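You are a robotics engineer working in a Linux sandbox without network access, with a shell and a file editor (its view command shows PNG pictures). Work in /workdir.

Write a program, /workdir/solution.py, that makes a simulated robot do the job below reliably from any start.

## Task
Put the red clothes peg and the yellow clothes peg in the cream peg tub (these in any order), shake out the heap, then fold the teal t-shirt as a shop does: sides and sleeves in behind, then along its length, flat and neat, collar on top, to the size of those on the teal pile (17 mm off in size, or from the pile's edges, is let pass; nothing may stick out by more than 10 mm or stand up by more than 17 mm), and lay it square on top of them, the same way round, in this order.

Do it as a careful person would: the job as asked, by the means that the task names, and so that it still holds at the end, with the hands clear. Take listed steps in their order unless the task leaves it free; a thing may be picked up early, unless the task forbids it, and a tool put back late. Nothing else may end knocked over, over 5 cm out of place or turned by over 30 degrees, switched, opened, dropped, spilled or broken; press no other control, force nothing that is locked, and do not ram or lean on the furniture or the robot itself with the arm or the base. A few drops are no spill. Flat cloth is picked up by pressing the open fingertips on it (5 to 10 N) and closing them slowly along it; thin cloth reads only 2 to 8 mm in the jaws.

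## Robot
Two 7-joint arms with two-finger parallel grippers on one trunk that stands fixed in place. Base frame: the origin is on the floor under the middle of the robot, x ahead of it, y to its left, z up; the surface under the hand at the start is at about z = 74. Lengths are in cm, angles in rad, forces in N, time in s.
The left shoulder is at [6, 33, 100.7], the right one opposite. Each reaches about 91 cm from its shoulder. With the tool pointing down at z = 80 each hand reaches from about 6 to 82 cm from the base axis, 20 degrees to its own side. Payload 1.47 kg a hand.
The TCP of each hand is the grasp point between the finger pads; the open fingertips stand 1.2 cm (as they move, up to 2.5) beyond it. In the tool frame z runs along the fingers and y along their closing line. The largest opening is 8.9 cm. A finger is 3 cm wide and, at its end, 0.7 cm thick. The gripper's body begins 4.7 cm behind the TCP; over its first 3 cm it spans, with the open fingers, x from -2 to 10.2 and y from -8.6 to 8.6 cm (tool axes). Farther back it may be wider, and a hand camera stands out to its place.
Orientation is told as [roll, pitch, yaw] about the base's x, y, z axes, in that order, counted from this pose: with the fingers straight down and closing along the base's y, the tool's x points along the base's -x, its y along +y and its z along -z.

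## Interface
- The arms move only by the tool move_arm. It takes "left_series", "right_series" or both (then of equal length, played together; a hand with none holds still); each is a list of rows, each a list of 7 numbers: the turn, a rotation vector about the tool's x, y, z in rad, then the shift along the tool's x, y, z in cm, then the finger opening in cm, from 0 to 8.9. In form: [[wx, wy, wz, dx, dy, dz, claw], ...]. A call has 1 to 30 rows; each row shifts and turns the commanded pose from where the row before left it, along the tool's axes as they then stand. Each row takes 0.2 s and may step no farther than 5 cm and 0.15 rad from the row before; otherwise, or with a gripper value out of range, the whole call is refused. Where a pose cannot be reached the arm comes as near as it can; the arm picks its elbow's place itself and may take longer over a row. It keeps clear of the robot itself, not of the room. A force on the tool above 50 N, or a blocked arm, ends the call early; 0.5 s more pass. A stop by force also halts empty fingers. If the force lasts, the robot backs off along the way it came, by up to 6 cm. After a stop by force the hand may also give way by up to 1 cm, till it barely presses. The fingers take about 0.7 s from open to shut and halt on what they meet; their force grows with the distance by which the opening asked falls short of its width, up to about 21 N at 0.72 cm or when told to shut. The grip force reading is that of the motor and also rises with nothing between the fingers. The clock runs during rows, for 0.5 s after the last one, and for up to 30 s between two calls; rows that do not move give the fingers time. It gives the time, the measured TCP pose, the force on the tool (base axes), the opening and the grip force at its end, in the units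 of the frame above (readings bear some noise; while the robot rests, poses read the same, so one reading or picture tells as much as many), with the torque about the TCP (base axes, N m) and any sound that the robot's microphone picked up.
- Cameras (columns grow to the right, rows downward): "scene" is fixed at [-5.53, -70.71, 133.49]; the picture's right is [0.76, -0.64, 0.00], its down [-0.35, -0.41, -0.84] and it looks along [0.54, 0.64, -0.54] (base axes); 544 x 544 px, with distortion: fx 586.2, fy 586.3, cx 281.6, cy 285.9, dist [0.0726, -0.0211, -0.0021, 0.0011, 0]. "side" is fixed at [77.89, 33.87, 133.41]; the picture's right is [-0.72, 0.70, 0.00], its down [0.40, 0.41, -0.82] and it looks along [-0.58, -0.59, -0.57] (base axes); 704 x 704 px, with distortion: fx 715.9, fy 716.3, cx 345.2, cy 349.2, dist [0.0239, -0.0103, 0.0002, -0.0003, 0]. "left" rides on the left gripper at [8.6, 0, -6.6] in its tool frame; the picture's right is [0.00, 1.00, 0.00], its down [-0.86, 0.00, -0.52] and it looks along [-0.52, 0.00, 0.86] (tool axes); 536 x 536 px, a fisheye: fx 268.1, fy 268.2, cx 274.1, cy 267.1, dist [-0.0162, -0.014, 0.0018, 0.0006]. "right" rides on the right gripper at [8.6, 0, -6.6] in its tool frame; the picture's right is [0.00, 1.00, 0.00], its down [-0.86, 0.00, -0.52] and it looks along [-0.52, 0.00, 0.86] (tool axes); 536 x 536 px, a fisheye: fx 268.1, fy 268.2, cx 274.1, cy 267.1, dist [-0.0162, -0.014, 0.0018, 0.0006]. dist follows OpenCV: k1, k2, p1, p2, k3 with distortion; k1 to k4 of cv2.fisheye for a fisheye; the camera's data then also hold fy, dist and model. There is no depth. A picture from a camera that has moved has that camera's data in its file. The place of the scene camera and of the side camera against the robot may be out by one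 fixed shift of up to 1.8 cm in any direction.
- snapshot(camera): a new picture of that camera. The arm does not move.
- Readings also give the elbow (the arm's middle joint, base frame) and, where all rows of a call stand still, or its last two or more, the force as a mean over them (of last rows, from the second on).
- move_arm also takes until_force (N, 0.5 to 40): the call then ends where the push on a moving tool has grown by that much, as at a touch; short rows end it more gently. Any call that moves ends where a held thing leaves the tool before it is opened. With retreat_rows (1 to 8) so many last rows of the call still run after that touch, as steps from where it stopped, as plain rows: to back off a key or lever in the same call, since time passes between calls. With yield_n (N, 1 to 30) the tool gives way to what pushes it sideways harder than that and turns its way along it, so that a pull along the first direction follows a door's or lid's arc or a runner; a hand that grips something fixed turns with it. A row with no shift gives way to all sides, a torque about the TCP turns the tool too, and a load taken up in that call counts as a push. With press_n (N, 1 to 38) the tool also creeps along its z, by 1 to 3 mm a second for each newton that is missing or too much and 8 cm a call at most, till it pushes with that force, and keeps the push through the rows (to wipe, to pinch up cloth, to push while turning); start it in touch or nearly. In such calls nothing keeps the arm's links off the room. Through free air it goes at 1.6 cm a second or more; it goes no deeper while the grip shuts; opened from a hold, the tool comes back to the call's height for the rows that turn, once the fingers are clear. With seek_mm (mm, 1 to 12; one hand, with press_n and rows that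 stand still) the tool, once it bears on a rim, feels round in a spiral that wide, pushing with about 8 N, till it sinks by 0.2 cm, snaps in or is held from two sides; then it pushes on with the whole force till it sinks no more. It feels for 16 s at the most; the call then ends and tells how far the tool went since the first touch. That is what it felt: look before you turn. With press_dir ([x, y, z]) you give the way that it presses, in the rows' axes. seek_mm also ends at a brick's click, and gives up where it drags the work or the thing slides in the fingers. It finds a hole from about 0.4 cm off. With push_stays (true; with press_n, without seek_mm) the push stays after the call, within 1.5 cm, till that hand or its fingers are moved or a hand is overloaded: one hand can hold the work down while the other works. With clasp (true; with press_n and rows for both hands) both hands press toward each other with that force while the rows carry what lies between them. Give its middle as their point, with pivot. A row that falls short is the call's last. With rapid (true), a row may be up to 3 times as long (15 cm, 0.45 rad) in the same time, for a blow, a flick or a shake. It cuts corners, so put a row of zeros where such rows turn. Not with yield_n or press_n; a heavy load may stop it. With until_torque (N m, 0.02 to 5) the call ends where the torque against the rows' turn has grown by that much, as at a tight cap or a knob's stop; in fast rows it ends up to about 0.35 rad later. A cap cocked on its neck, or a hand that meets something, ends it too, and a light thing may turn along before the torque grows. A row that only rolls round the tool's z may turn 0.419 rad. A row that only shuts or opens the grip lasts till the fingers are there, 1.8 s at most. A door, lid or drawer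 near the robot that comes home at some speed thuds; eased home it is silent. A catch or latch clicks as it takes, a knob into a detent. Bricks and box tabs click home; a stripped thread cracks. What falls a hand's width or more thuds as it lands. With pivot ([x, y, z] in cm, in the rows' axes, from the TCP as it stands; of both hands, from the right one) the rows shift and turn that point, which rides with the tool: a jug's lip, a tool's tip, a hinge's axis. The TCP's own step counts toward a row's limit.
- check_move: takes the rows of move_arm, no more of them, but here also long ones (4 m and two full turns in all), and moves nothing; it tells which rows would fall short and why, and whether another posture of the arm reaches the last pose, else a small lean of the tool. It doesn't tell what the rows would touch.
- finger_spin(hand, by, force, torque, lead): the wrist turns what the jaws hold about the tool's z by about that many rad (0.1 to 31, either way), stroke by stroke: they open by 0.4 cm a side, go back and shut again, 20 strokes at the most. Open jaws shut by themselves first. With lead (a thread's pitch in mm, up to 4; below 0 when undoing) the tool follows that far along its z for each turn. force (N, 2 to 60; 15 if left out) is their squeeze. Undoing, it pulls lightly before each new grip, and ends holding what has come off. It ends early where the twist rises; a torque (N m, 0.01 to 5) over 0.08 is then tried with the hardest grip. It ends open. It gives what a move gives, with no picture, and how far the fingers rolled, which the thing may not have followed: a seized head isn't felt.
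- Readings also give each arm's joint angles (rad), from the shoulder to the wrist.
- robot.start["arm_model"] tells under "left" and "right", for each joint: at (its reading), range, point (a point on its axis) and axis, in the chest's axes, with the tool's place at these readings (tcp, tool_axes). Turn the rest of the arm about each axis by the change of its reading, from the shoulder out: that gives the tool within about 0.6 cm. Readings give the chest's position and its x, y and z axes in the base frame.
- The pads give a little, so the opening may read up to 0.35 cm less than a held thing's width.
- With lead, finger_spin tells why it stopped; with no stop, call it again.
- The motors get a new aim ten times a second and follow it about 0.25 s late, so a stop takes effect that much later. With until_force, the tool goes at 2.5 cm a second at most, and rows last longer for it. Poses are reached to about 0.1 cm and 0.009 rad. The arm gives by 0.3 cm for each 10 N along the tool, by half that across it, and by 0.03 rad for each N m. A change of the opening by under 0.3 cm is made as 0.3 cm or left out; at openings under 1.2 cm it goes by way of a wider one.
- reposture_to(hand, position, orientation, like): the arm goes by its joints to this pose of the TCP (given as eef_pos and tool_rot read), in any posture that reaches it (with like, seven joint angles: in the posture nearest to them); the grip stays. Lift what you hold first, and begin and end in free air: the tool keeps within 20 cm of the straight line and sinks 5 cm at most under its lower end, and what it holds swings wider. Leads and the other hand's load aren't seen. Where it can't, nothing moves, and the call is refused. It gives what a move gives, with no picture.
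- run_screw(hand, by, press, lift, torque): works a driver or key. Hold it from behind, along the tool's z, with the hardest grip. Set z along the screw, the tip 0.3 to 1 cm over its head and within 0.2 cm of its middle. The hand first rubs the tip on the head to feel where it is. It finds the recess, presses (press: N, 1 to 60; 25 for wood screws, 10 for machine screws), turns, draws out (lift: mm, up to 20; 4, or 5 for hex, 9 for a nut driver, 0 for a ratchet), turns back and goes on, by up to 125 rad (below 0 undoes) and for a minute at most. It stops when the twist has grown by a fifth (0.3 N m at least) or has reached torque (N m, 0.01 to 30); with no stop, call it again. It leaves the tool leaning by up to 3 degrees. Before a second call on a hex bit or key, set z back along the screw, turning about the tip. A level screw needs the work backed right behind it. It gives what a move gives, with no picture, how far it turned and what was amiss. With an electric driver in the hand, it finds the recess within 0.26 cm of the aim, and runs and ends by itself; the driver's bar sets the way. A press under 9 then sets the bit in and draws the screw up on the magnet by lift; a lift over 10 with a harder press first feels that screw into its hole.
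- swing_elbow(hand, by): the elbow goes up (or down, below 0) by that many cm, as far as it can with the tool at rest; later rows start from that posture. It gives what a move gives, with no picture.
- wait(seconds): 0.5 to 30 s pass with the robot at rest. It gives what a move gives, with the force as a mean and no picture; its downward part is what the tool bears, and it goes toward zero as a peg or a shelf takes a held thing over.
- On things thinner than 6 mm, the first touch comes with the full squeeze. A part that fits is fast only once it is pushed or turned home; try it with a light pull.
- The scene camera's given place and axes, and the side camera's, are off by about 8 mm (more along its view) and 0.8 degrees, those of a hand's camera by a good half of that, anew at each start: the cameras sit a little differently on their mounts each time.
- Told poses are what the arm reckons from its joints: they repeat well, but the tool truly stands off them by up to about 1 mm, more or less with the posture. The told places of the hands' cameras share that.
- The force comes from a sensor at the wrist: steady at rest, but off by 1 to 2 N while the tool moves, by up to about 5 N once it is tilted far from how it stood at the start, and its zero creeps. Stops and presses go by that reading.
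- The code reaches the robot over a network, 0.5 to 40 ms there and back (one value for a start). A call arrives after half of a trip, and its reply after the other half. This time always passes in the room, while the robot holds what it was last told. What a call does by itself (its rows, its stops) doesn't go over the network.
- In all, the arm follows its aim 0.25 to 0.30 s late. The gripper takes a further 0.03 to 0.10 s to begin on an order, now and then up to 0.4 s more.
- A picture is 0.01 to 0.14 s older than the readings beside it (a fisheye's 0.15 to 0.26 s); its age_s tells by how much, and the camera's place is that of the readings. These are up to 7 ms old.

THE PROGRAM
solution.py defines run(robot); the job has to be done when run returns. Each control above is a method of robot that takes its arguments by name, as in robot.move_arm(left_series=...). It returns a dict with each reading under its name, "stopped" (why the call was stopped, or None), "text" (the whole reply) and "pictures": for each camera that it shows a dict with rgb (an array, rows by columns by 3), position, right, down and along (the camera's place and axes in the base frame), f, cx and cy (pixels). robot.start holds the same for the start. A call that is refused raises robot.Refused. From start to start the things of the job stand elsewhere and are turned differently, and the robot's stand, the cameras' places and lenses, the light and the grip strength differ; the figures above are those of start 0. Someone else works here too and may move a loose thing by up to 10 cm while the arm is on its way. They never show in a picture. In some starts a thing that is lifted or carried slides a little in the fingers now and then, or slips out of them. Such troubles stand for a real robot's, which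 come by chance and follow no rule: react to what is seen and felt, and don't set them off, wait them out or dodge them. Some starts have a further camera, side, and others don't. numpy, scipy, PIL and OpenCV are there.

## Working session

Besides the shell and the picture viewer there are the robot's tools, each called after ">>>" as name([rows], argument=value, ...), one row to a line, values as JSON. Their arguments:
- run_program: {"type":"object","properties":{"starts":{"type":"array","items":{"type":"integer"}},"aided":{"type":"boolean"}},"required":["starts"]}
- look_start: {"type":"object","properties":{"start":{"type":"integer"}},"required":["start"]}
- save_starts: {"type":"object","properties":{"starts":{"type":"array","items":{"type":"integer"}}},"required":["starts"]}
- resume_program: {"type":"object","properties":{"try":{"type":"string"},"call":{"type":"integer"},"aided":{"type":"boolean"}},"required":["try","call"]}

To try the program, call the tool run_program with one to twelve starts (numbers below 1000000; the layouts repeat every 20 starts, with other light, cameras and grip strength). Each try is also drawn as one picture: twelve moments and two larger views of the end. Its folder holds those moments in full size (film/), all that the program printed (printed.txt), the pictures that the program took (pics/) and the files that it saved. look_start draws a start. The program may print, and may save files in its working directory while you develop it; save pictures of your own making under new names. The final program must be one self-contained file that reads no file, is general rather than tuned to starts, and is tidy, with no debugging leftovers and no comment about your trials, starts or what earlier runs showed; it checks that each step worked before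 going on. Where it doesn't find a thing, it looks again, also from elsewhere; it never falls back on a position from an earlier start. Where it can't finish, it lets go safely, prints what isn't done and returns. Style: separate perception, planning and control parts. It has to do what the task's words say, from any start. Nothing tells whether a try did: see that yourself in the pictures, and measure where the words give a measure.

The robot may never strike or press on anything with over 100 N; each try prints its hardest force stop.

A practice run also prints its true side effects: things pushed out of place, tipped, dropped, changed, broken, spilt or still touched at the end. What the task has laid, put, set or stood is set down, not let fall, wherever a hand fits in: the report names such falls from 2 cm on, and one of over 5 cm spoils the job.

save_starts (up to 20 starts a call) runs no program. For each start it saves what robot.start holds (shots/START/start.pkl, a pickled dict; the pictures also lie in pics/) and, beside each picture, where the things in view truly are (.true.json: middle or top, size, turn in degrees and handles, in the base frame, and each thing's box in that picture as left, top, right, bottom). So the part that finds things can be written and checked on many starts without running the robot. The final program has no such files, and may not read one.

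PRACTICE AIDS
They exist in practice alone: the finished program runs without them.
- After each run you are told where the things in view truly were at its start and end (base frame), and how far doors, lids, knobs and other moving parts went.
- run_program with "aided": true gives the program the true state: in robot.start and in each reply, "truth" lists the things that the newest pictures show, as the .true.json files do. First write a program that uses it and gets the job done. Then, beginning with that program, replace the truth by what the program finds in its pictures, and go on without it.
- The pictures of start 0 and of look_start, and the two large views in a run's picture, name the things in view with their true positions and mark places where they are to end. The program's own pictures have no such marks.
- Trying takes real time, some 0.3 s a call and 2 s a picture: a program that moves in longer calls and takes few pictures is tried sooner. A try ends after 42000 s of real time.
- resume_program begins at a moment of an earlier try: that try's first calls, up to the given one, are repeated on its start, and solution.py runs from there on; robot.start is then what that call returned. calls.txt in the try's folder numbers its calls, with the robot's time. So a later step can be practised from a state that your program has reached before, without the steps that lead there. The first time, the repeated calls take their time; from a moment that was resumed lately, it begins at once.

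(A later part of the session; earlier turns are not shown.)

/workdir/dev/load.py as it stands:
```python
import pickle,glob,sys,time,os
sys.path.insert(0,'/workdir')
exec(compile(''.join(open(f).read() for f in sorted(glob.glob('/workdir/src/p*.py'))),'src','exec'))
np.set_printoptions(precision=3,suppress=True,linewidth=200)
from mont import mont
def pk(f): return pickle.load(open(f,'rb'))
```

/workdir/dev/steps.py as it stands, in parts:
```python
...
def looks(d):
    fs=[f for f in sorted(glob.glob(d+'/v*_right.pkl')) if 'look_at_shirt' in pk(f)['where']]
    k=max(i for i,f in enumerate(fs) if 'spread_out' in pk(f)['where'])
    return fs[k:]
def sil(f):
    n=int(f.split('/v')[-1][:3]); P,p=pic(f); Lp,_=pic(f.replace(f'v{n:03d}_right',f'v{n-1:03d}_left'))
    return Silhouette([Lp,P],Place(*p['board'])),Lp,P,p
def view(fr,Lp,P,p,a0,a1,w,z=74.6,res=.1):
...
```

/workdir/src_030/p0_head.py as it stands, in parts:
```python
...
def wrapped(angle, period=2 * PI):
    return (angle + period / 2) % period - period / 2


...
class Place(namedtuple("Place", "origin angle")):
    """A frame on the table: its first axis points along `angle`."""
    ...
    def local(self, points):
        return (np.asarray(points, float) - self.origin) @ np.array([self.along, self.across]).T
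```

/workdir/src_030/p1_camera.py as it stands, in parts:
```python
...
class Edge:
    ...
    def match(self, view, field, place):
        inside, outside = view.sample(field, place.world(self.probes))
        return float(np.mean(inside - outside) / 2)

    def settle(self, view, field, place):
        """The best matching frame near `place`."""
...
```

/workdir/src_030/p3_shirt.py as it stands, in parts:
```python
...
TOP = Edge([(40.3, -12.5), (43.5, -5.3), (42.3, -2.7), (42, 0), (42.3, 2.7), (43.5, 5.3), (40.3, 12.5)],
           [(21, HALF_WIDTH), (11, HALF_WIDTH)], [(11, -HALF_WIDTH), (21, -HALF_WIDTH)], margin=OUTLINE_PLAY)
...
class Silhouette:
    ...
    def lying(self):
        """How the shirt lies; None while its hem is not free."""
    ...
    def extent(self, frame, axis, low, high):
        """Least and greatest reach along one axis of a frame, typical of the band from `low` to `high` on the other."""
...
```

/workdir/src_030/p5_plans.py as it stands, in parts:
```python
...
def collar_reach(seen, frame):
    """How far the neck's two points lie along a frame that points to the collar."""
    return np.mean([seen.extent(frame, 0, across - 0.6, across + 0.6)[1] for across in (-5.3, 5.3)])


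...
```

```bash
cd /workdir; cat dev/steps.py; python dev/steps.py 030 134 132 133 122; for s in 134 132; do echo == $s; grep -A9 "> length_fold" runs/030_start$s/log.txt | sed 's/j\[[^]]*\]//g' | cut -c1-250; done
```

```text
"""steps.py run starts... : last four looks (flat, side 1, side 2, halved) + stack, in the shirt's frame"""
exec(open('/workdir/dev/tvs.py').read().split("if __name__")[0])
def looks(d):
    fs=[f for f in sorted(glob.glob(d+'/v*_right.pkl')) if 'look_at_shirt' in pk(f)['where']]
    k=max(i for i,f in enumerate(fs) if 'spread_out' in pk(f)['where'])
    return fs[k:]
def sil(f):
    n=int(f.split('/v')[-1][:3]); P,p=pic(f); Lp,_=pic(f.replace(f'v{n:03d}_right',f'v{n-1:03d}_left'))
    return Silhouette([Lp,P],Place(*p['board'])),Lp,P,p
def view(fr,Lp,P,p,a0,a1,w,z=74.6,res=.1):
    u,v=np.meshgrid(np.arange(a1,a0,-res),np.arange(w,-w,-res),indexing='ij'); W=fr.world(np.stack([u,v],-1)); W3=np.dstack([W,np.full_like(u,z)])
    ims=[cv2.remap(Q.rgb,Q.pixels(W3).astype(np.float32),None,cv2.INTER_CUBIC)[...,::-1].astype(np.float32)*130/np.median(Q.rgb[Q.usable()>0].max(-1)) for Q in (Lp,P)]
    im=enh(np.where((W[...,1]>(Lp.position[1]+P.position[1])/2)[...,None],ims[0],ims[1]))
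    q=lambda x,y:(int((w-y)/res),int((a1-x)/res))
    for s in (1,-1): cv2.line(im,q(a0,s*9.45),q(a1,s*9.45),(0,0,255),1)
    for t in p.get('truth') or []:
        if t['name']=='teal t-shirt':
            for c,col in zip(t['own_corners']+[t['neck']],[(0,0,255),(0,0,255),(255,0,255),(255,0,255),(255,255,255)]): cv2.circle(im,q(*fr.local(c[:2])),4,col,1)
    return im
if __name__=='__main__':
    run=sys.argv[1]; rows=[]
    for s in sys.argv[2:]:
        d=f'runs/{run}_start{s}'; fs=looks(d); S=[sil(f) for f in fs[:4]]; fr=S[0][0].lying().place
        ims=[view(fr,*x[1:],-2,47,w) for x,w in zip(S,(25,25,14,14))]
        row=np.hstack(ims); cv2.putText(row,f'{run}_{s}',(3,22),0,.8,(0,0,0),2); rows.append(row)
    im=np.vstack(rows); k=min(1,1500/im.shape[0]); cv2.imwrite('pics/t.png',cv2.resize(im,None,fx=k,fy=k,interpolation=cv2.INTER_AREA))
== 134
   > length_fold (0, [array([-9.35,  9.11]), array([-9.58,  8.87]), array([-9.68,  8.34]), array([-9.18,  8.24])])
#116 t=152.0 rt=18 n=10 fold/fold_over L[29.8, 4.9, 76.9] F[-0.3, -0.1, 1.2] g4.61  R[28.6, -9.0, 76.9] F[0.0, -0.5, 0.1] g4.63   
#117 t=154.0 rt=67 n=7 fold/fold_over L[31.8, 4.8, 76.9] F[-2.4, -0.2, 6.2] g0.55  R[30.9, -8.9, 77.0] F[-0.1, -1.7, 3.9] g0.43  press_n=6  
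#118 t=157.8 rt=123 n=15 fold/fold_over L[67.0, 5.0, 78.8] F[-0.2, -0.3, 1.0] g0.29  R[68.5, -9.1, 78.7] F[0.2, -0.6, 0.4] g0.41   
#120 t=160.1 rt=62 n=8 fold/fold_over L[73.6, 5.0, 86.9] F[-0.3, 0.1, 0.6] g2.45  R[75.0, -9.0, 86.8] F[0.0, -0.5, 0.1] g2.52   
#122 t=162.5 rt=7 n=9 fold_over/look_at_shirt L[44.9, 11.1, 111.8] F[-0.5, -0.3, 0.2] g8.76  R[44.9, -15.0, 111.9] F[0.0, -0.6, -1.1] g8.71   
#123 t=163.8 rt=4 reposture left [0.024, -0.108, 0.454, 1.714, 0.047, 1.522, 0.469] -> [0.51, -0.096, 0.003, 1.716, 0.002, 1.52, 0.51] [8.1, 31.8, 130.38] [ 0.   -0.03 -0.04]
#124 t=165.0 rt=3 reposture right [0.037, -0.162, 0.353, 1.766, 0.058, 1.529, 0.389] -> [0.419, -0.15, 0.01, 1.766, 0.002, 1.529, 0.435] [6.7, -32.59, 130.48] [ 0.03 -0.05  0.01]
#125 snap left fold_over/look_at_shirt 
#126 snap right fold_over/look_at_shirt {'own_corners': [[68.3, 0.6, 75.2], [67.9, -5.3, 74.3], [64.6, -9.1, 75.0], [54.5, 5.6, 74.9]], 'neck': [72.3, -1.5, 74.7], 'lies_open': 0.28, 'top_z': 80.1}
== 132
   > length_fold (0, [array([-8.78,  8.64]), array([-9.33,  8.39]), array([-9.74,  8.31]), array([-10.13,   8.36])])
#116 t=154.8 rt=24 n=10 fold/fold_over L[28.6, 4.7, 76.9] F[-0.5, -0.1, 0.4] g4.63  R[27.5, -9.5, 76.8] F[-0.1, -0.1, 0.6] g4.63   
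#117 t=157.4 rt=92 n=7 fold/fold_over L[30.8, 4.6, 76.8] F[-1.2, -0.7, 7.1] g0.36  R[29.8, -9.3, 76.9] F[0.1, -1.4, 6.9] g0.43  press_n=6  
#118 t=161.2 rt=125 n=15 fold/fold_over L[66.1, 5.1, 78.6] F[-0.7, -0.7, -0.1] g0.36  R[68.1, -9.0, 78.8] F[0.3, 0.4, 0.6] g0.41   
#120 t=163.7 rt=66 n=8 fold/fold_over L[72.8, 5.2, 86.8] F[-0.4, -0.6, 0.0] g2.52  R[74.6, -8.7, 86.7] F[0.1, -0.7, 0.0] g2.47   
#122 t=166.1 rt=5 n=9 fold_over/look_at_shirt L[44.9, 11.0, 112.0] F[-0.1, -0.5, -0.3] g8.76  R[44.9, -15.0, 111.8] F[0.1, 0.0, 0.0] g8.71   
#123 t=167.7 rt=3 reposture left [-0.183, -0.12, 0.646, 1.709, 0.07, 1.527, 0.457] -> [0.459, -0.093, 0.054, 1.705, 0.003, 1.529, 0.513] [8.2, 31.61, 130.38] [0.03 0.04 0.02]
#124 t=168.8 rt=2 reposture right [0.045, -0.168, 0.347, 1.777, 0.056, 1.52, 0.382] -> [0.367, -0.159, 0.061, 1.777, 0.009, 1.518, 0.422] [6.41, -32.5, 130.5] [-0.02 -0.02  0.  ]
#125 snap left fold_over/look_at_shirt 
#126 snap right fold_over/look_at_shirt {'own_corners': [[67.3, 0.0, 74.7], [67.8, -5.0, 75.1], [61.6, -6.3, 75.9], [57.4, 0.8, 74.5]], 'neck': [71.1, -1.8, 74.2], 'lies_open': 0.26, 'top_z': 79.1}
```

View /workdir/pics/t.png

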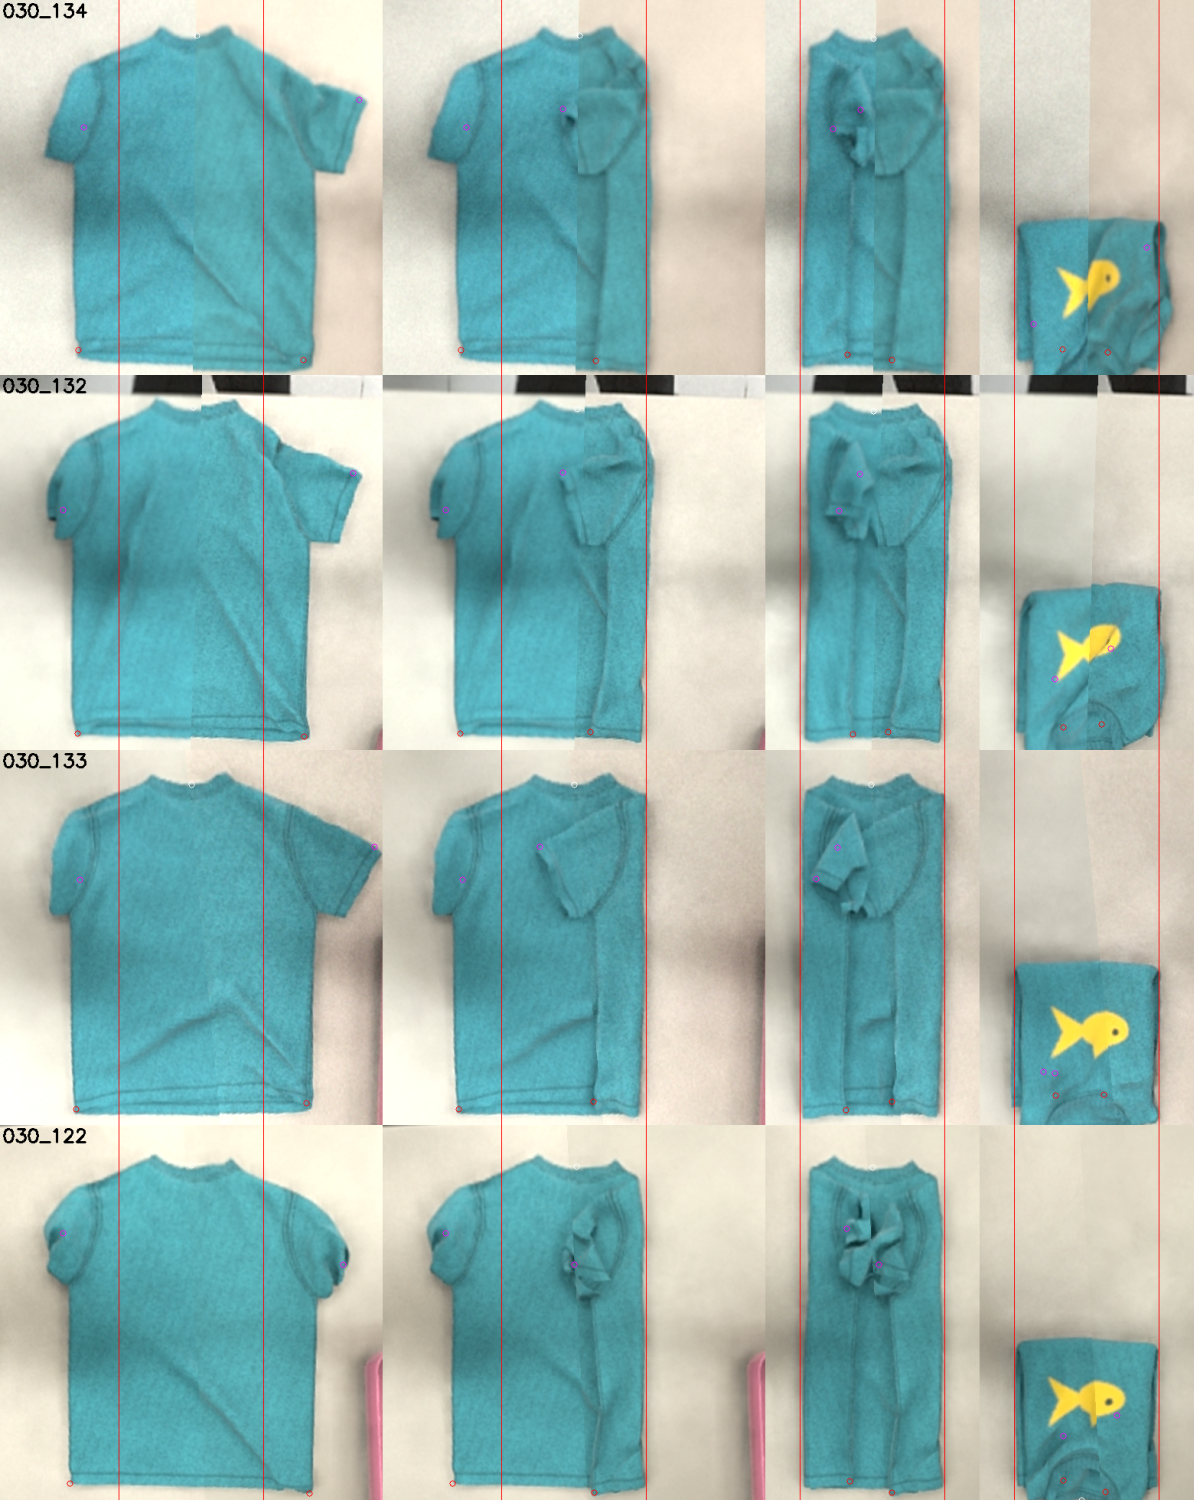

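```bash
cd /workdir; cat > dev/shoulder.py <<'E'
exec(open('/workdir/dev/steps.py').read().split("if __name__==")[0])
from multiprocessing import Pool
def one(d):
    out=[]
    fs=[f for f in sorted(glob.glob(d+'/v*_right.pkl')) if 'look_at_shirt' in pk(f)['where'] and 'spread_out' in pk(f)['where']]
    for f in fs:
        try: S,Lp,P,p=sil(f); ly=S.lying()
        except Exception as e: continue
        if ly is None or not ly.flat: continue
        fr=ly.place; top=collar_reach(S,fr); mid=S.extent(fr,1,12,22).mean()
        try: v=[top-S.extent(fr,0,mid+a-.6,mid+a+.6)[1] for a in (-14,-12,-9.4,9.4,12,14)]
        except Mishap: continue
        out.append(f"{d[5:]} {f[-13:-10]} {'UP' if ly.face_up else 'dn'} {'LAST' if f==fs[-1] else '    '} top {top:.1f} m {TOP.match(S.view,S.field,TOP.settle(S.view,S.field,fr)):.2f} "+' '.join(f'{x:5.1f}' for x in v))
    return out
if __name__=='__main__':
    ds=[d for r in sys.argv[1:] for d in sorted(glob.glob(f'runs/{r}_start*'))]
    with Pool(6) as pool:
        for o in pool.map(one,ds):
            for l in o: print(l)
E
nproc; time python dev/shoulder.py 017 019 021 024 030
```

```text
2
017_start100 080 dn LAST top 43.4 m 0.88   4.1   3.5   2.5   1.4   2.6   3.4
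017_start102 081 dn LAST top 43.0 m 0.89   4.9   4.0   2.8   1.9   3.4   4.1
017_start103 092 dn LAST top 43.8 m 0.83   5.0   4.2   3.0   2.7   3.8   4.8
017_start104 080 dn LAST top 43.3 m 0.90   4.7   4.0   2.9   2.4   3.8   4.1
017_start106 080 dn LAST top 43.4 m 0.91   4.8   3.8   2.7   1.9   3.5   3.9
017_start107 079 dn LAST top 43.1 m 0.88   4.2   3.6   2.6   2.2   3.5   4.1
017_start109 093 dn LAST top 43.4 m 0.88   4.5   3.6   2.3   2.1   3.1   3.9
017_start110 092 dn LAST top 43.3 m 0.86   4.5   3.6   2.5   2.3   3.3   4.1
017_start112 092 dn LAST top 43.0 m 0.82   4.5   3.4   2.3   2.1   2.9   3.9
017_start113 095 dn      top 43.1 m 0.84   4.1   3.3   2.2   2.2   3.1   4.1
017_start113 158 dn LAST top 43.6 m 0.90   4.0   2.8   1.9   2.6   4.2   4.8
017_start118 119 dn LAST top 42.2 m 0.92   4.6   3.4   2.2   1.6   2.9   3.6
017_start119 080 dn LAST top 43.4 m 0.87   4.2   3.6   2.7   1.5   3.1   3.6
019_start101 079 dn LAST top 43.3 m 0.90   4.1   3.2   2.2   1.5   2.7   3.5
019_start102 080 dn LAST top 42.8 m 0.87   4.1   3.2   2.3   1.7   3.0   3.7
019_start104 081 dn LAST top 43.7 m 0.90   4.5   3.7   2.5   2.0   3.4   3.9
019_start105 078 dn      top 42.8 m 0.90   4.7   3.8   2.7   1.9   3.3   3.6
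019_start108 092 dn LAST top 43.7 m 0.88   5.5   3.9   2.3   2.1   3.1   4.1
019_start111 093 dn LAST top 43.0 m 0.83   4.7   3.8   2.7   2.1   2.9   3.8
019_start112 093 dn LAST top 43.1 m 0.80   4.6   3.7   2.5   2.1   3.0   3.9
019_start113 095 dn LAST top 42.9 m 0.87   4.5   3.6   2.6   2.1   2.9   3.8
019_start114 116 dn LAST top 42.7 m 0.84   4.7   3.6   2.6   1.8   2.7   3.5
019_start115 079 dn LAST top 43.5 m 0.89   4.7   3.6   2.6   2.0   3.3   4.0
019_start116 092 dn LAST top 43.4 m 0.83   4.4   3.4   2.4   2.4   3.4   4.1
019_start117 078 dn LAST top 43.3 m 0.90   4.1   3.4   2.4   1.7   3.1   3.7
021_start100 080 dn LAST top 43.4 m 0.87   4.9   4.0   2.9   1.6   3.2   3.5
021_start101 079 dn LAST top 42.2 m 0.86   4.4   3.5   2.3   1.0   2.1   2.5
021_start102 080 dn LAST top 42.3 m 0.88   4.5   3.6   2.5   2.2   3.2   3.7
021_start104 080 dn LAST top 43.2 m 0.89   4.4   3.7   2.8   1.8   3.2   3.9
021_start105 079 dn LAST top 43.1 m 0.88   4.3   3.5   2.5   1.7   3.3   3.5
021_start108 092 dn LAST top 42.8 m 0.79   4.6   3.6   2.1   1.9   2.9   3.6
021_start109 092 dn LAST top 43.6 m 0.89   4.1   3.3   2.3   2.5   3.5   4.3
021_start110 092 dn LAST top 42.9 m 0.86   4.7   3.8   2.6   1.9   3.1   4.0
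021_start111 092 dn LAST top 42.9 m 0.79   5.0   3.6   2.4   2.3   3.2   4.1
021_start112 093 dn LAST top 43.1 m 0.83   5.1   3.9   2.2   1.5   2.7   3.6
021_start113 095 dn LAST top 43.1 m 0.89   4.3   3.4   2.2   2.2   3.0   3.8
021_start117 079 dn LAST top 43.1 m 0.89   4.3   3.5   2.6   1.4   2.9   3.8
024_start100 081 dn LAST top 43.0 m 0.90   4.6   3.8   2.7   1.6   3.0   3.5
024_start101 079 dn LAST top 43.4 m 0.87   4.4   3.6   2.5   2.2   3.6   4.2
024_start102 080 dn LAST top 43.6 m 0.90   4.3   3.6   2.6   1.9   3.3   3.9
024_start104 081 dn LAST top 42.9 m 0.86   4.4   3.7   2.7   1.3   2.5   3.3
024_start105 078 dn LAST top 42.8 m 0.86   4.0   3.4   2.3   1.0   2.2   3.2
024_start108 093 dn LAST top 43.7 m 0.88   4.1   3.4   2.5   1.9   3.0   4.0
024_start109 093 dn LAST top 43.8 m 0.88   4.1   3.3   2.4   2.3   3.3   4.1
024_start110 092 dn LAST top 43.1 m 0.82   4.9   3.8   2.2   2.0   3.1   4.0
024_start111 105 dn LAST top 43.3 m 0.86   4.4   3.3   2.2   2.0   3.1   4.0
024_start112 092 dn LAST top 43.4 m 0.83   5.3   4.2   2.5   1.6   2.7   3.7
024_start113 095 dn LAST top 43.0 m 0.84   4.0   3.2   2.3   2.3   3.4   4.2
024_start117 078 dn LAST top 43.3 m 0.89   4.3   3.8   2.9   1.9   3.2   3.8
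030_start120 080 dn LAST top 43.3 m 0.90   4.4   3.6   2.7   1.9   3.0   3.7
030_start122 080 dn LAST top 42.5 m 0.90   4.5   3.7   2.7   1.5   2.7   3.4
030_start123 117 dn LAST top 43.4 m 0.93   4.1   3.3   2.2   1.7   2.9   3.9
030_start126 079 dn LAST top 43.1 m 0.89   4.8   4.0   2.7   1.8   3.5   3.7
030_start127 080 dn LAST top 43.3 m 0.88   4.7   3.9   2.9   1.7   2.9   3.6
030_start132 093 dn LAST top 43.0 m 0.80   6.4   4.6   2.2   2.0   3.1   4.1
030_start133 093 dn LAST top 43.5 m 0.90   3.9   3.3   1.9   2.0   2.8   3.9
030_start134 092 dn LAST top 42.6 m 0.86   5.5   4.1   2.4   1.9   3.0   3.9
030_start135 079 dn LAST top 43.4 m 0.91   4.3   3.6   2.6   1.5   2.7   3.7
030_start136 092 dn LAST top 43.1 m 0.84   4.3   3.5   2.4   2.2   3.2   4.1
030_start138 079 UP      top 43.5 m 0.89   4.3   3.4   2.2   2.6   3.7   4.5
030_start138 105 dn LAST top 43.3 m 0.86   4.5   3.6   2.5   2.1   3.6   4.2
030_start139 079 dn LAST top 43.5 m 0.84   4.0   3.2   2.4   1.2   2.3   3.2
real	0m13.599s
user	0m20.814s
sys	0m4.698s
```

```bash
cd /workdir; cat > dev/sh2.py <<'E'
exec(open('/workdir/dev/steps.py').read().split("if __name__==")[0])
tiles=[]
for k in sys.argv[1:]:
    run,s=k.split('_'); d=f'runs/{run}_start{s}'; fs=looks(d); S=[sil(f) for f in fs[:4]]; fr=S[0][0].lying().place
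    def crop(x,a0,a1):
        im=view(fr,*x[1:],a0,a1,25); return im
    a=crop(S[0],21,46)[:,250:]; b=crop(S[2],21,46)[:,130:370] if len(S)>2 else np.zeros((250,240,3),np.uint8)
    t=np.hstack([a[:250],b[:250]]); cv2.putText(t,k,(3,240),0,.6,(0,0,0),2); tiles.append(t)
while len(tiles)%3: tiles.append(np.zeros_like(tiles[0]))
cv2.imwrite('pics/t.png',np.vstack([np.hstack(tiles[i:i+3]) for i in range(0,len(tiles),3)]))
E
python dev/sh2.py 030_132 030_134 030_136 030_133 019_108 021_111 021_112 024_112 024_110 021_108 019_112 017_103 024_111 024_108 024_109 024_113 021_110 019_111
```

```text
(no output)
```

View /workdir/pics/t.png

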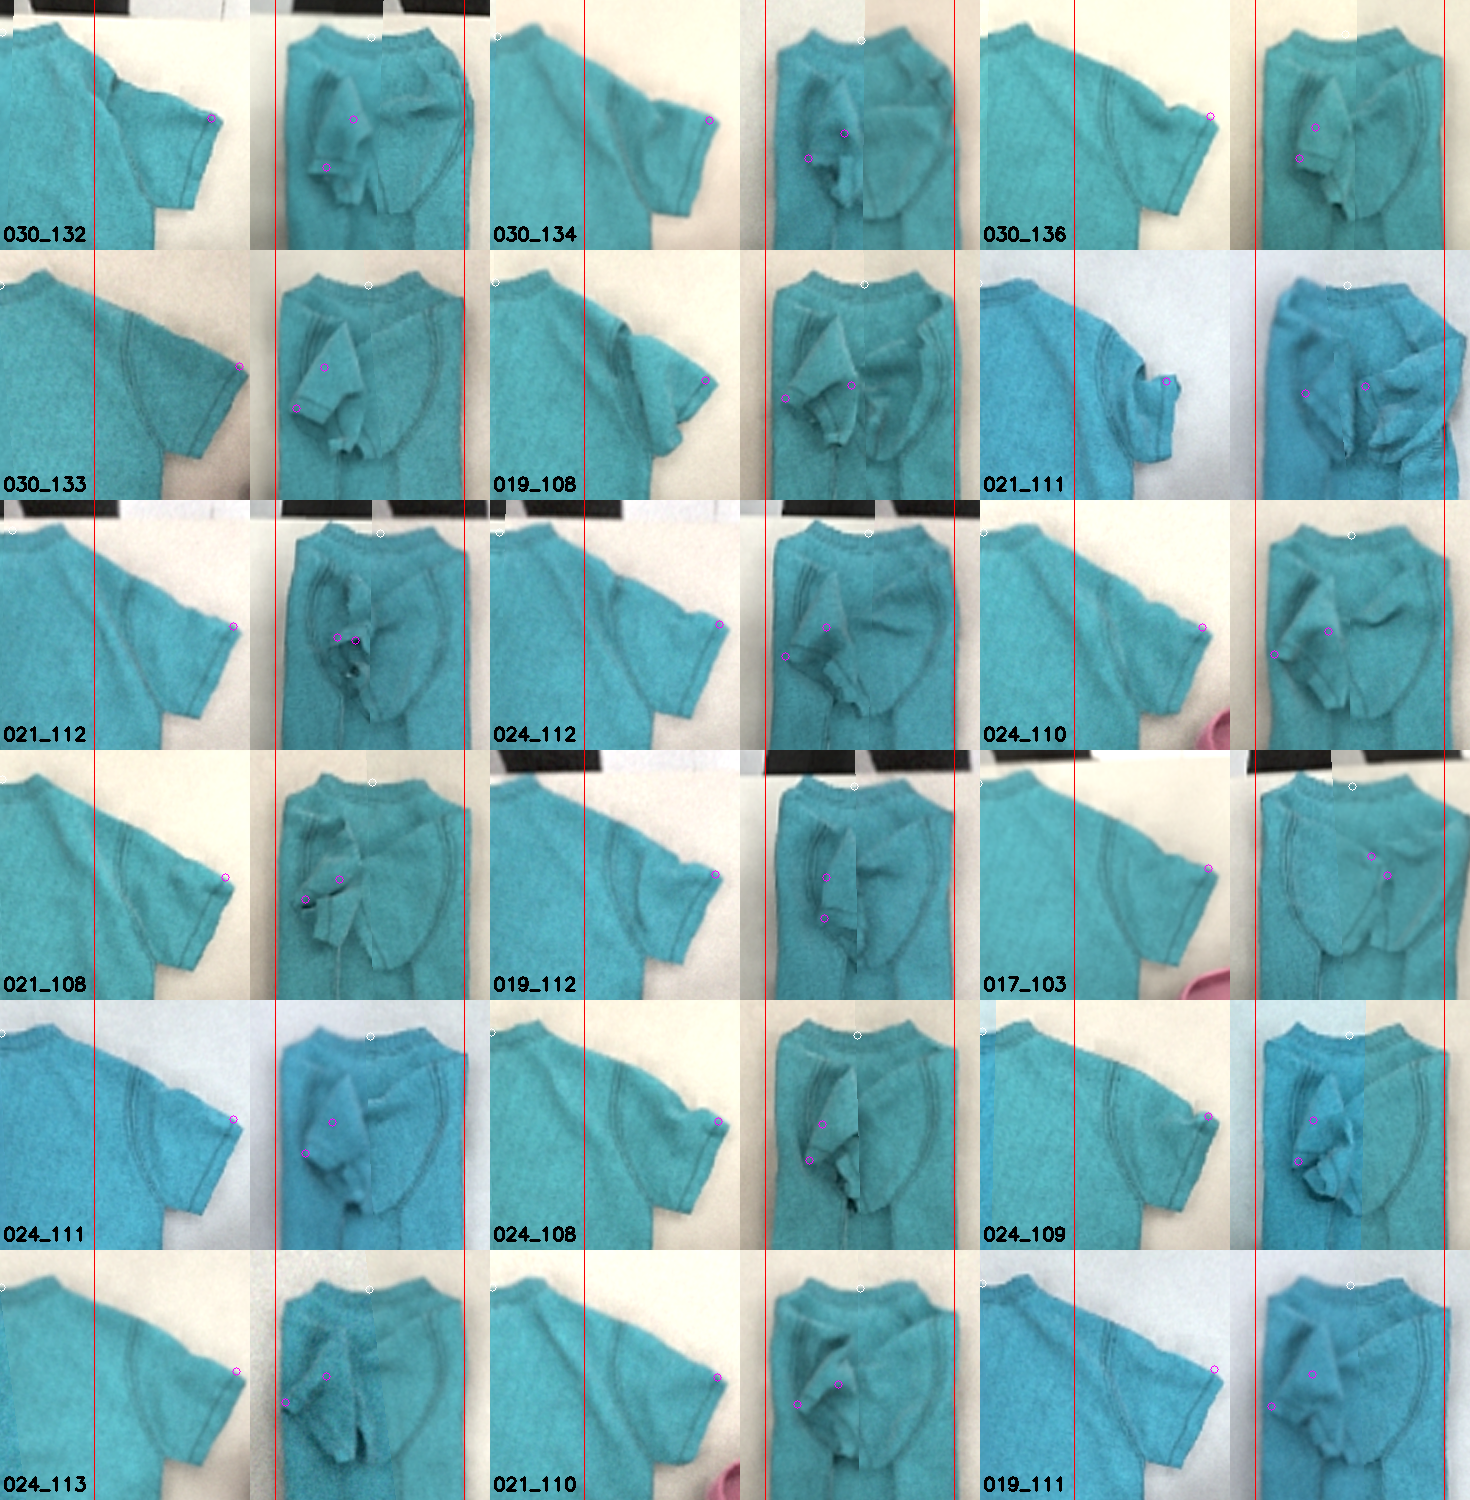

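```bash
cd /workdir; ls runs/030_start122 | grep -v "^[voh][0-9]" ; head -c 1500 runs/030_start122/calls.txt; ls runs/030_start122/pics | head -8;  ls runs/030_start122/pics | wc -l; ls runs/030_start122/film; cat dev/fin.py; cat dev/tvs.py | head -40; du -sh runs; df -h /workdir | tail -1
```

```text
calls.txt
film
film.png
log.txt
p131.pk
p170.pk
p192.pk
p209.pk
pics
printed.txt
solution.py
1 2.2 s move_arm
2 2.2 s snapshot
3 2.3 s snapshot
4 4.5 s move_arm
5 4.5 s snapshot
6 4.5 s snapshot
7 5.8 s move_arm
8 5.9 s snapshot
9 5.9 s snapshot
10 8.5 s move_arm
11 8.5 s snapshot
12 8.6 s snapshot
13 11.9 s move_arm
14 11.9 s snapshot
15 13.3 s move_arm
16 13.3 s snapshot
17 16.0 s move_arm
18 16.0 s snapshot
19 17.3 s move_arm
20 19.3 s move_arm
21 20.5 s move_arm
22 21.6 s move_arm
23 21.6 s snapshot
24 24.1 s move_arm
25 25.3 s move_arm
26 27.2 s move_arm
27 28.2 s move_arm
28 29.3 s move_arm
29 31.5 s move_arm
30 31.5 s snapshot
31 34.5 s move_arm
32 34.5 s snapshot
33 36.8 s move_arm
34 36.8 s snapshot
35 38.1 s move_arm
36 40.1 s move_arm
37 41.2 s move_arm
38 42.4 s move_arm
39 42.5 s snapshot
40 44.9 s move_arm
41 46.1 s move_arm
42 47.9 s move_arm
43 48.9 s move_arm
44 50.0 s move_arm
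45 51.4 s move_arm
46 51.4 s snapshot
47 54.3 s move_arm
48 56.4 s reposture_to
49 56.4 s snapshot
50 56.5 s snapshot
51 56.5 s snapshot
52 58.4 s move_arm
53 65.7 s move_arm
54 68.5 s move_arm
55 68.5 s snapshot
56 72.9 s move_arm
57 72.9 s snapshot
58 78.8 s move_arm
59 78.8 s snapshot
60 83.0 s move_arm
61 83.1 s snapshot
62 85.1 s move_arm
63 85.1 s snapshot
64 87.5 s move_arm
65 88.7 s reposture_to
66 88.7 s snapshot
67 88.8 s snapshot
68 88.8 s snapshot
69 91.5 s move_arm
70 93.5 s move_arm
71 97.3 s move_arm
72 97.3 s snapshot
73 101.5 s move_arm
74 101.5 s snapshot
75 103.8 s move_arm
76 103.9 s snapshot
77 106.3 s move_arm
78 107.5 s reposture_to
79 107.5 s snapshot
8000_left.json
000_left.png
000_right.json
000_right.png
000_scene.json
000_scene.png
000_side.json
000_side.png
234
00_0s.png
01_17s.png
02_34s.png
03_56s.png
04_79s.png
05_97s.png
06_118s.png
07_141s.png
08_170s.png
09_190s.png
10_218s.png
11_261s.png
"""fin.py run tag starts... : stack in the pile frame; tag = name in 'where' of the picture (last one is used)"""
exec(open('/workdir/dev/tvs.py').read().split("if __name__")[0])
run,tag=sys.argv[1:3]; ims=[]
for s in sys.argv[3:]:
    d=f'runs/{run}_start{s}'
    fs=[f for f in sorted(glob.glob(d+'/v*_right.pkl')) if tag in pk(f)['where']]
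    if not fs: continue
    P,p=pic(fs[-1]); T=p.get('truth') or []
    pile=[t for t in T if 'folded' in t['name'] and t['centre'][2]>77.3]
    if pile: c=np.array(pile[0]['centre'][:2]); a=np.radians(pile[0]['yaw']+90)
    else: c,a=pk(sorted(glob.glob(d+'/p*.pk'))[-1])['pile'][0]
    fr=Place(c,a); res=.06
    u,v=np.meshgrid(np.arange(15,-15,-res),np.arange(15,-15,-res),indexing='ij'); w=fr.world(np.stack([u,v],-1))
    im=cv2.remap(P.rgb,P.pixels(np.dstack([w,np.full_like(u,80.3)])).astype(np.float32),None,cv2.INTER_CUBIC)[...,::-1].copy()
    im=enh(im,130/np.median(P.rgb[P.usable()>0].max(-1)))
    q=lambda x,y:(int((15-y)/res),int((15-x)/res))
    cv2.rectangle(im,q(11.45,9.45),q(-11.45,-9.45),(0,0,255),1)
    cv2.putText(im,f'{run}_{s}',(3,22),0,.8,(0,0,0),2); ims.append(im)
    for t in T:
        if t['name']=='teal t-shirt': print(s,'corners',fr.local(np.array(t['corners'])[:,:2]).round(1).tolist(),'top',t['top_z'],'neck',fr.local(t['neck'][:2]).round(1),'hem',fr.local(np.array(t['own_corners'])[:2,:2]).round(1).tolist())
mont(ims,size=400,cols=4 if len(ims)>6 else 3)
"""tvs.py size cols run/start:n ...  top views (n = number of the right snap; left is n-1)"""
exec(open('/workdir/dev/load.py').read())
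def pic(f):
    p=pk(f); return Picture(p,p['mount'],p['gap']),p
def top(P,z,box,res):
    x0,x1,y0,y1=box
    x,y=np.meshgrid(np.arange(x1,x0,-res),np.arange(y1,y0,-res),indexing='ij')
    px=P.pixels(np.stack([x,y,np.full_like(x,z)],-1)).astype(np.float32)
    return cv2.remap(P.rgb,px,None,cv2.INTER_CUBIC)[...,::-1].copy(), cv2.remap(P.usable(),px,None,cv2.INTER_NEAREST)>0, y
def enh(im,g=1.0):
    return np.clip(255*(im/255.*1.45*g)**0.9,0,255).astype(np.uint8)
def tv(d,n,box=(16,78,-34,28),res=.14,z=74.4,truth=True,label=None):
    R,p=pic(f'{d}/v{n:03d}_right.pkl'); im,ok,y=top(R,z,box,res)
    f=f'{d}/v{n-1:03d}_left.pkl'
    if os.path.exists(f):
        Lp,_=pic(f); a,oka,_=top(Lp,z,box,res); use=(y>(Lp.position[1]+R.position[1])/2)&oka|~ok
        g=np.median(im[ok&oka],0)/np.median(a[ok&oka],0); im[use]=np.clip(a*g,0,255)[use]
    im=enh(im,130/np.median(im[ok].max(-1)))
    for t in (p.get('truth') or []) if truth else []:
        if t['name']=='teal t-shirt' and 'own_corners' in t:
            for q,c in zip(t['own_corners']+[t['neck']],[(0,0,255),(0,0,255),(255,0,255),(255,0,255),(255,255,255)]):
                cv2.circle(im,(int((box[3]-q[1])/res),int((box[1]-q[0])/res)),4,c,1)
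    cv2.putText(im,label or f"{d.split('/')[-1].replace('start','')}:{n}",(3,18),0,0.65,(0,0,0),2)
    return im
if __name__=='__main__':
    ims=[]
    for a in sys.argv[3:]:
        r,s,ns=a.split(':')
        ims+=[tv(f'runs/{r}_start{s}',int(n)) for n in ns.split(',')]
    mont(ims,size=int(sys.argv[1]),cols=int(sys.argv[2]))
8.4G	runs
/dev/vda        252G   11G   71G  13% /
```

```bash
cd /workdir; python - <<'E'
exec(open('/workdir/dev/tvs.py').read().split("if __name__")[0])
for s in [122,120,123,126,127,135,136,139,133,132]:
    d=f'runs/030_start{s}'
    ps=sorted(glob.glob(d+'/p*.pk')); P0=pk(ps[1]); (c,a),L,W=P0['pile']; meas=Place(c,a)
    n0=int(ps[0][-6:-3]); 
    def truth(n):
        f=[f for f in sorted(glob.glob(d+'/v*_right.pkl')) if int(f.split('/v')[-1][:3])<=n][-1]; return pk(f)['truth']
    T=truth(n0); pile=max([t for t in T if 'folded' in t['name']],key=lambda t:t['centre'][2])
    tr=Place(np.array(pile['centre'][:2]),wrapped(np.radians(pile['yaw']+90)))
    n2=int(ps[2][-6:-3]); sh=[t for t in truth(n2) if t['name']=='teal t-shirt'][0]
    cor=tr.local(np.array(sh['corners'])[:,:2]); o=tr.local(pk(ps[2])['outline']); o0=tr.local(pk(ps[0])['outline'])
    print(s,'meas-true',tr.local(c).round(2),round(wrapped(a-tr.angle),3),'| corners u',cor[:,0].min().round(1),cor[:,0].max().round(1),'v',cor[:,1].min().round(1),cor[:,1].max().round(1),'| neck',tr.local(sh['neck'][:2]).round(1),'| outline',o.min(0).round(1),o.max(0).round(1),'pile outline',o0.min(0).round(1),o0.max(0).round(1),sh['top_z'])
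print(sh)
E
```

```text
122 meas-true [0.12 0.37] -0.015 | corners u -9.9 10.5 v -8.6 10.1 | neck [10.8  0.1] | outline [-11.1  -8.9] [11.8 10. ] pile outline [-11.2  -8.9] [11.4  9.5] 82.2
120 meas-true [0.01 0.27] -0.014 | corners u -11.3 10.3 v -8.8 9.7 | neck [10.4 -0.2] | outline [-11.4  -8.9] [11.4  9.7] pile outline [-11.2  -8.9] [11.1  9.4] 82.0
123 meas-true [0.39 0.23] -0.012 | corners u -10.3 10.7 v -9.4 9.2 | neck [10.8 -0.3] | outline [-11.1  -9.5] [12.3  9.1] pile outline [-11.   -8.9] [11.7  9.4] 81.9
126 meas-true [0.07 0.27] -0.014 | corners u -10.7 10.2 v -9.2 9.7 | neck [11.1  1. ] | outline [-11.1  -9.5] [12.   9.5] pile outline [-11.2  -8.9] [11.2  9.3] 82.1
127 meas-true [0.06 0.11] -0.007 | corners u -10.8 10.4 v -9.0 9.8 | neck [10.5  0.1] | outline [-11.5  -9.9] [11.5  9.8] pile outline [-11.2  -9.2] [11.2  9.3] 81.8
135 meas-true [0.25 0.27] -0.009 | corners u -10.9 10.6 v -9.4 9.4 | neck [11.1 -0.1] | outline [-11.1  -9.6] [11.9  9.3] pile outline [-11.1  -8.9] [11.5  9.4] 81.7
136 meas-true [0.14 0.23] -0.021 | corners u -10.6 10.2 v -8.9 9.1 | neck [10.4 -0.4] | outline [-11.4  -9.6] [11.8  9.6] pile outline [-11.1  -9. ] [11.2  9.3] 82.0
139 meas-true [0.23 0.13] -0.009 | corners u -10.2 10.6 v -9.3 10.2 | neck [10.8 -0.5] | outline [-11.1  -9.6] [12.  10.2] pile outline [-11.1  -9.1] [11.5  9.3] 81.7
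133 meas-true [0.26 0.21] -0.014 | corners u -10.8 10.9 v -9.7 10.1 | neck [11.7  1. ] | outline [-11.2 -10.1] [13.  10.1] pile outline [-11.1  -9. ] [11.5  9.3] 81.8
132 meas-true [0.24 0.22] -0.028 | corners u -10.6 10.8 v -8.8 9.5 | neck [10.4  0.7] | outline [-11.2  -9.9] [11.6 11. ] pile outline [-11.  -9.] [11.5  9.3] 82.2
{'name': 'teal t-shirt', 'centre': [41.9, -37.3, 80.1], 'corners': [[32.4, -28.5, 80.7], [33.6, -46.8, 80.1], [54.1, -45.0, 80.5], [52.0, -29.5, 79.2]], 'top_z': 82.2, 'own_corners': [[48.8, -35.7, 79.8], [50.0, -40.6, 79.4], [43.5, -41.9, 80.5], [38.6, -35.2, 79.5]], 'lies_open': 0.28, 'neck': [53.6, -36.9, 79.1]}
```

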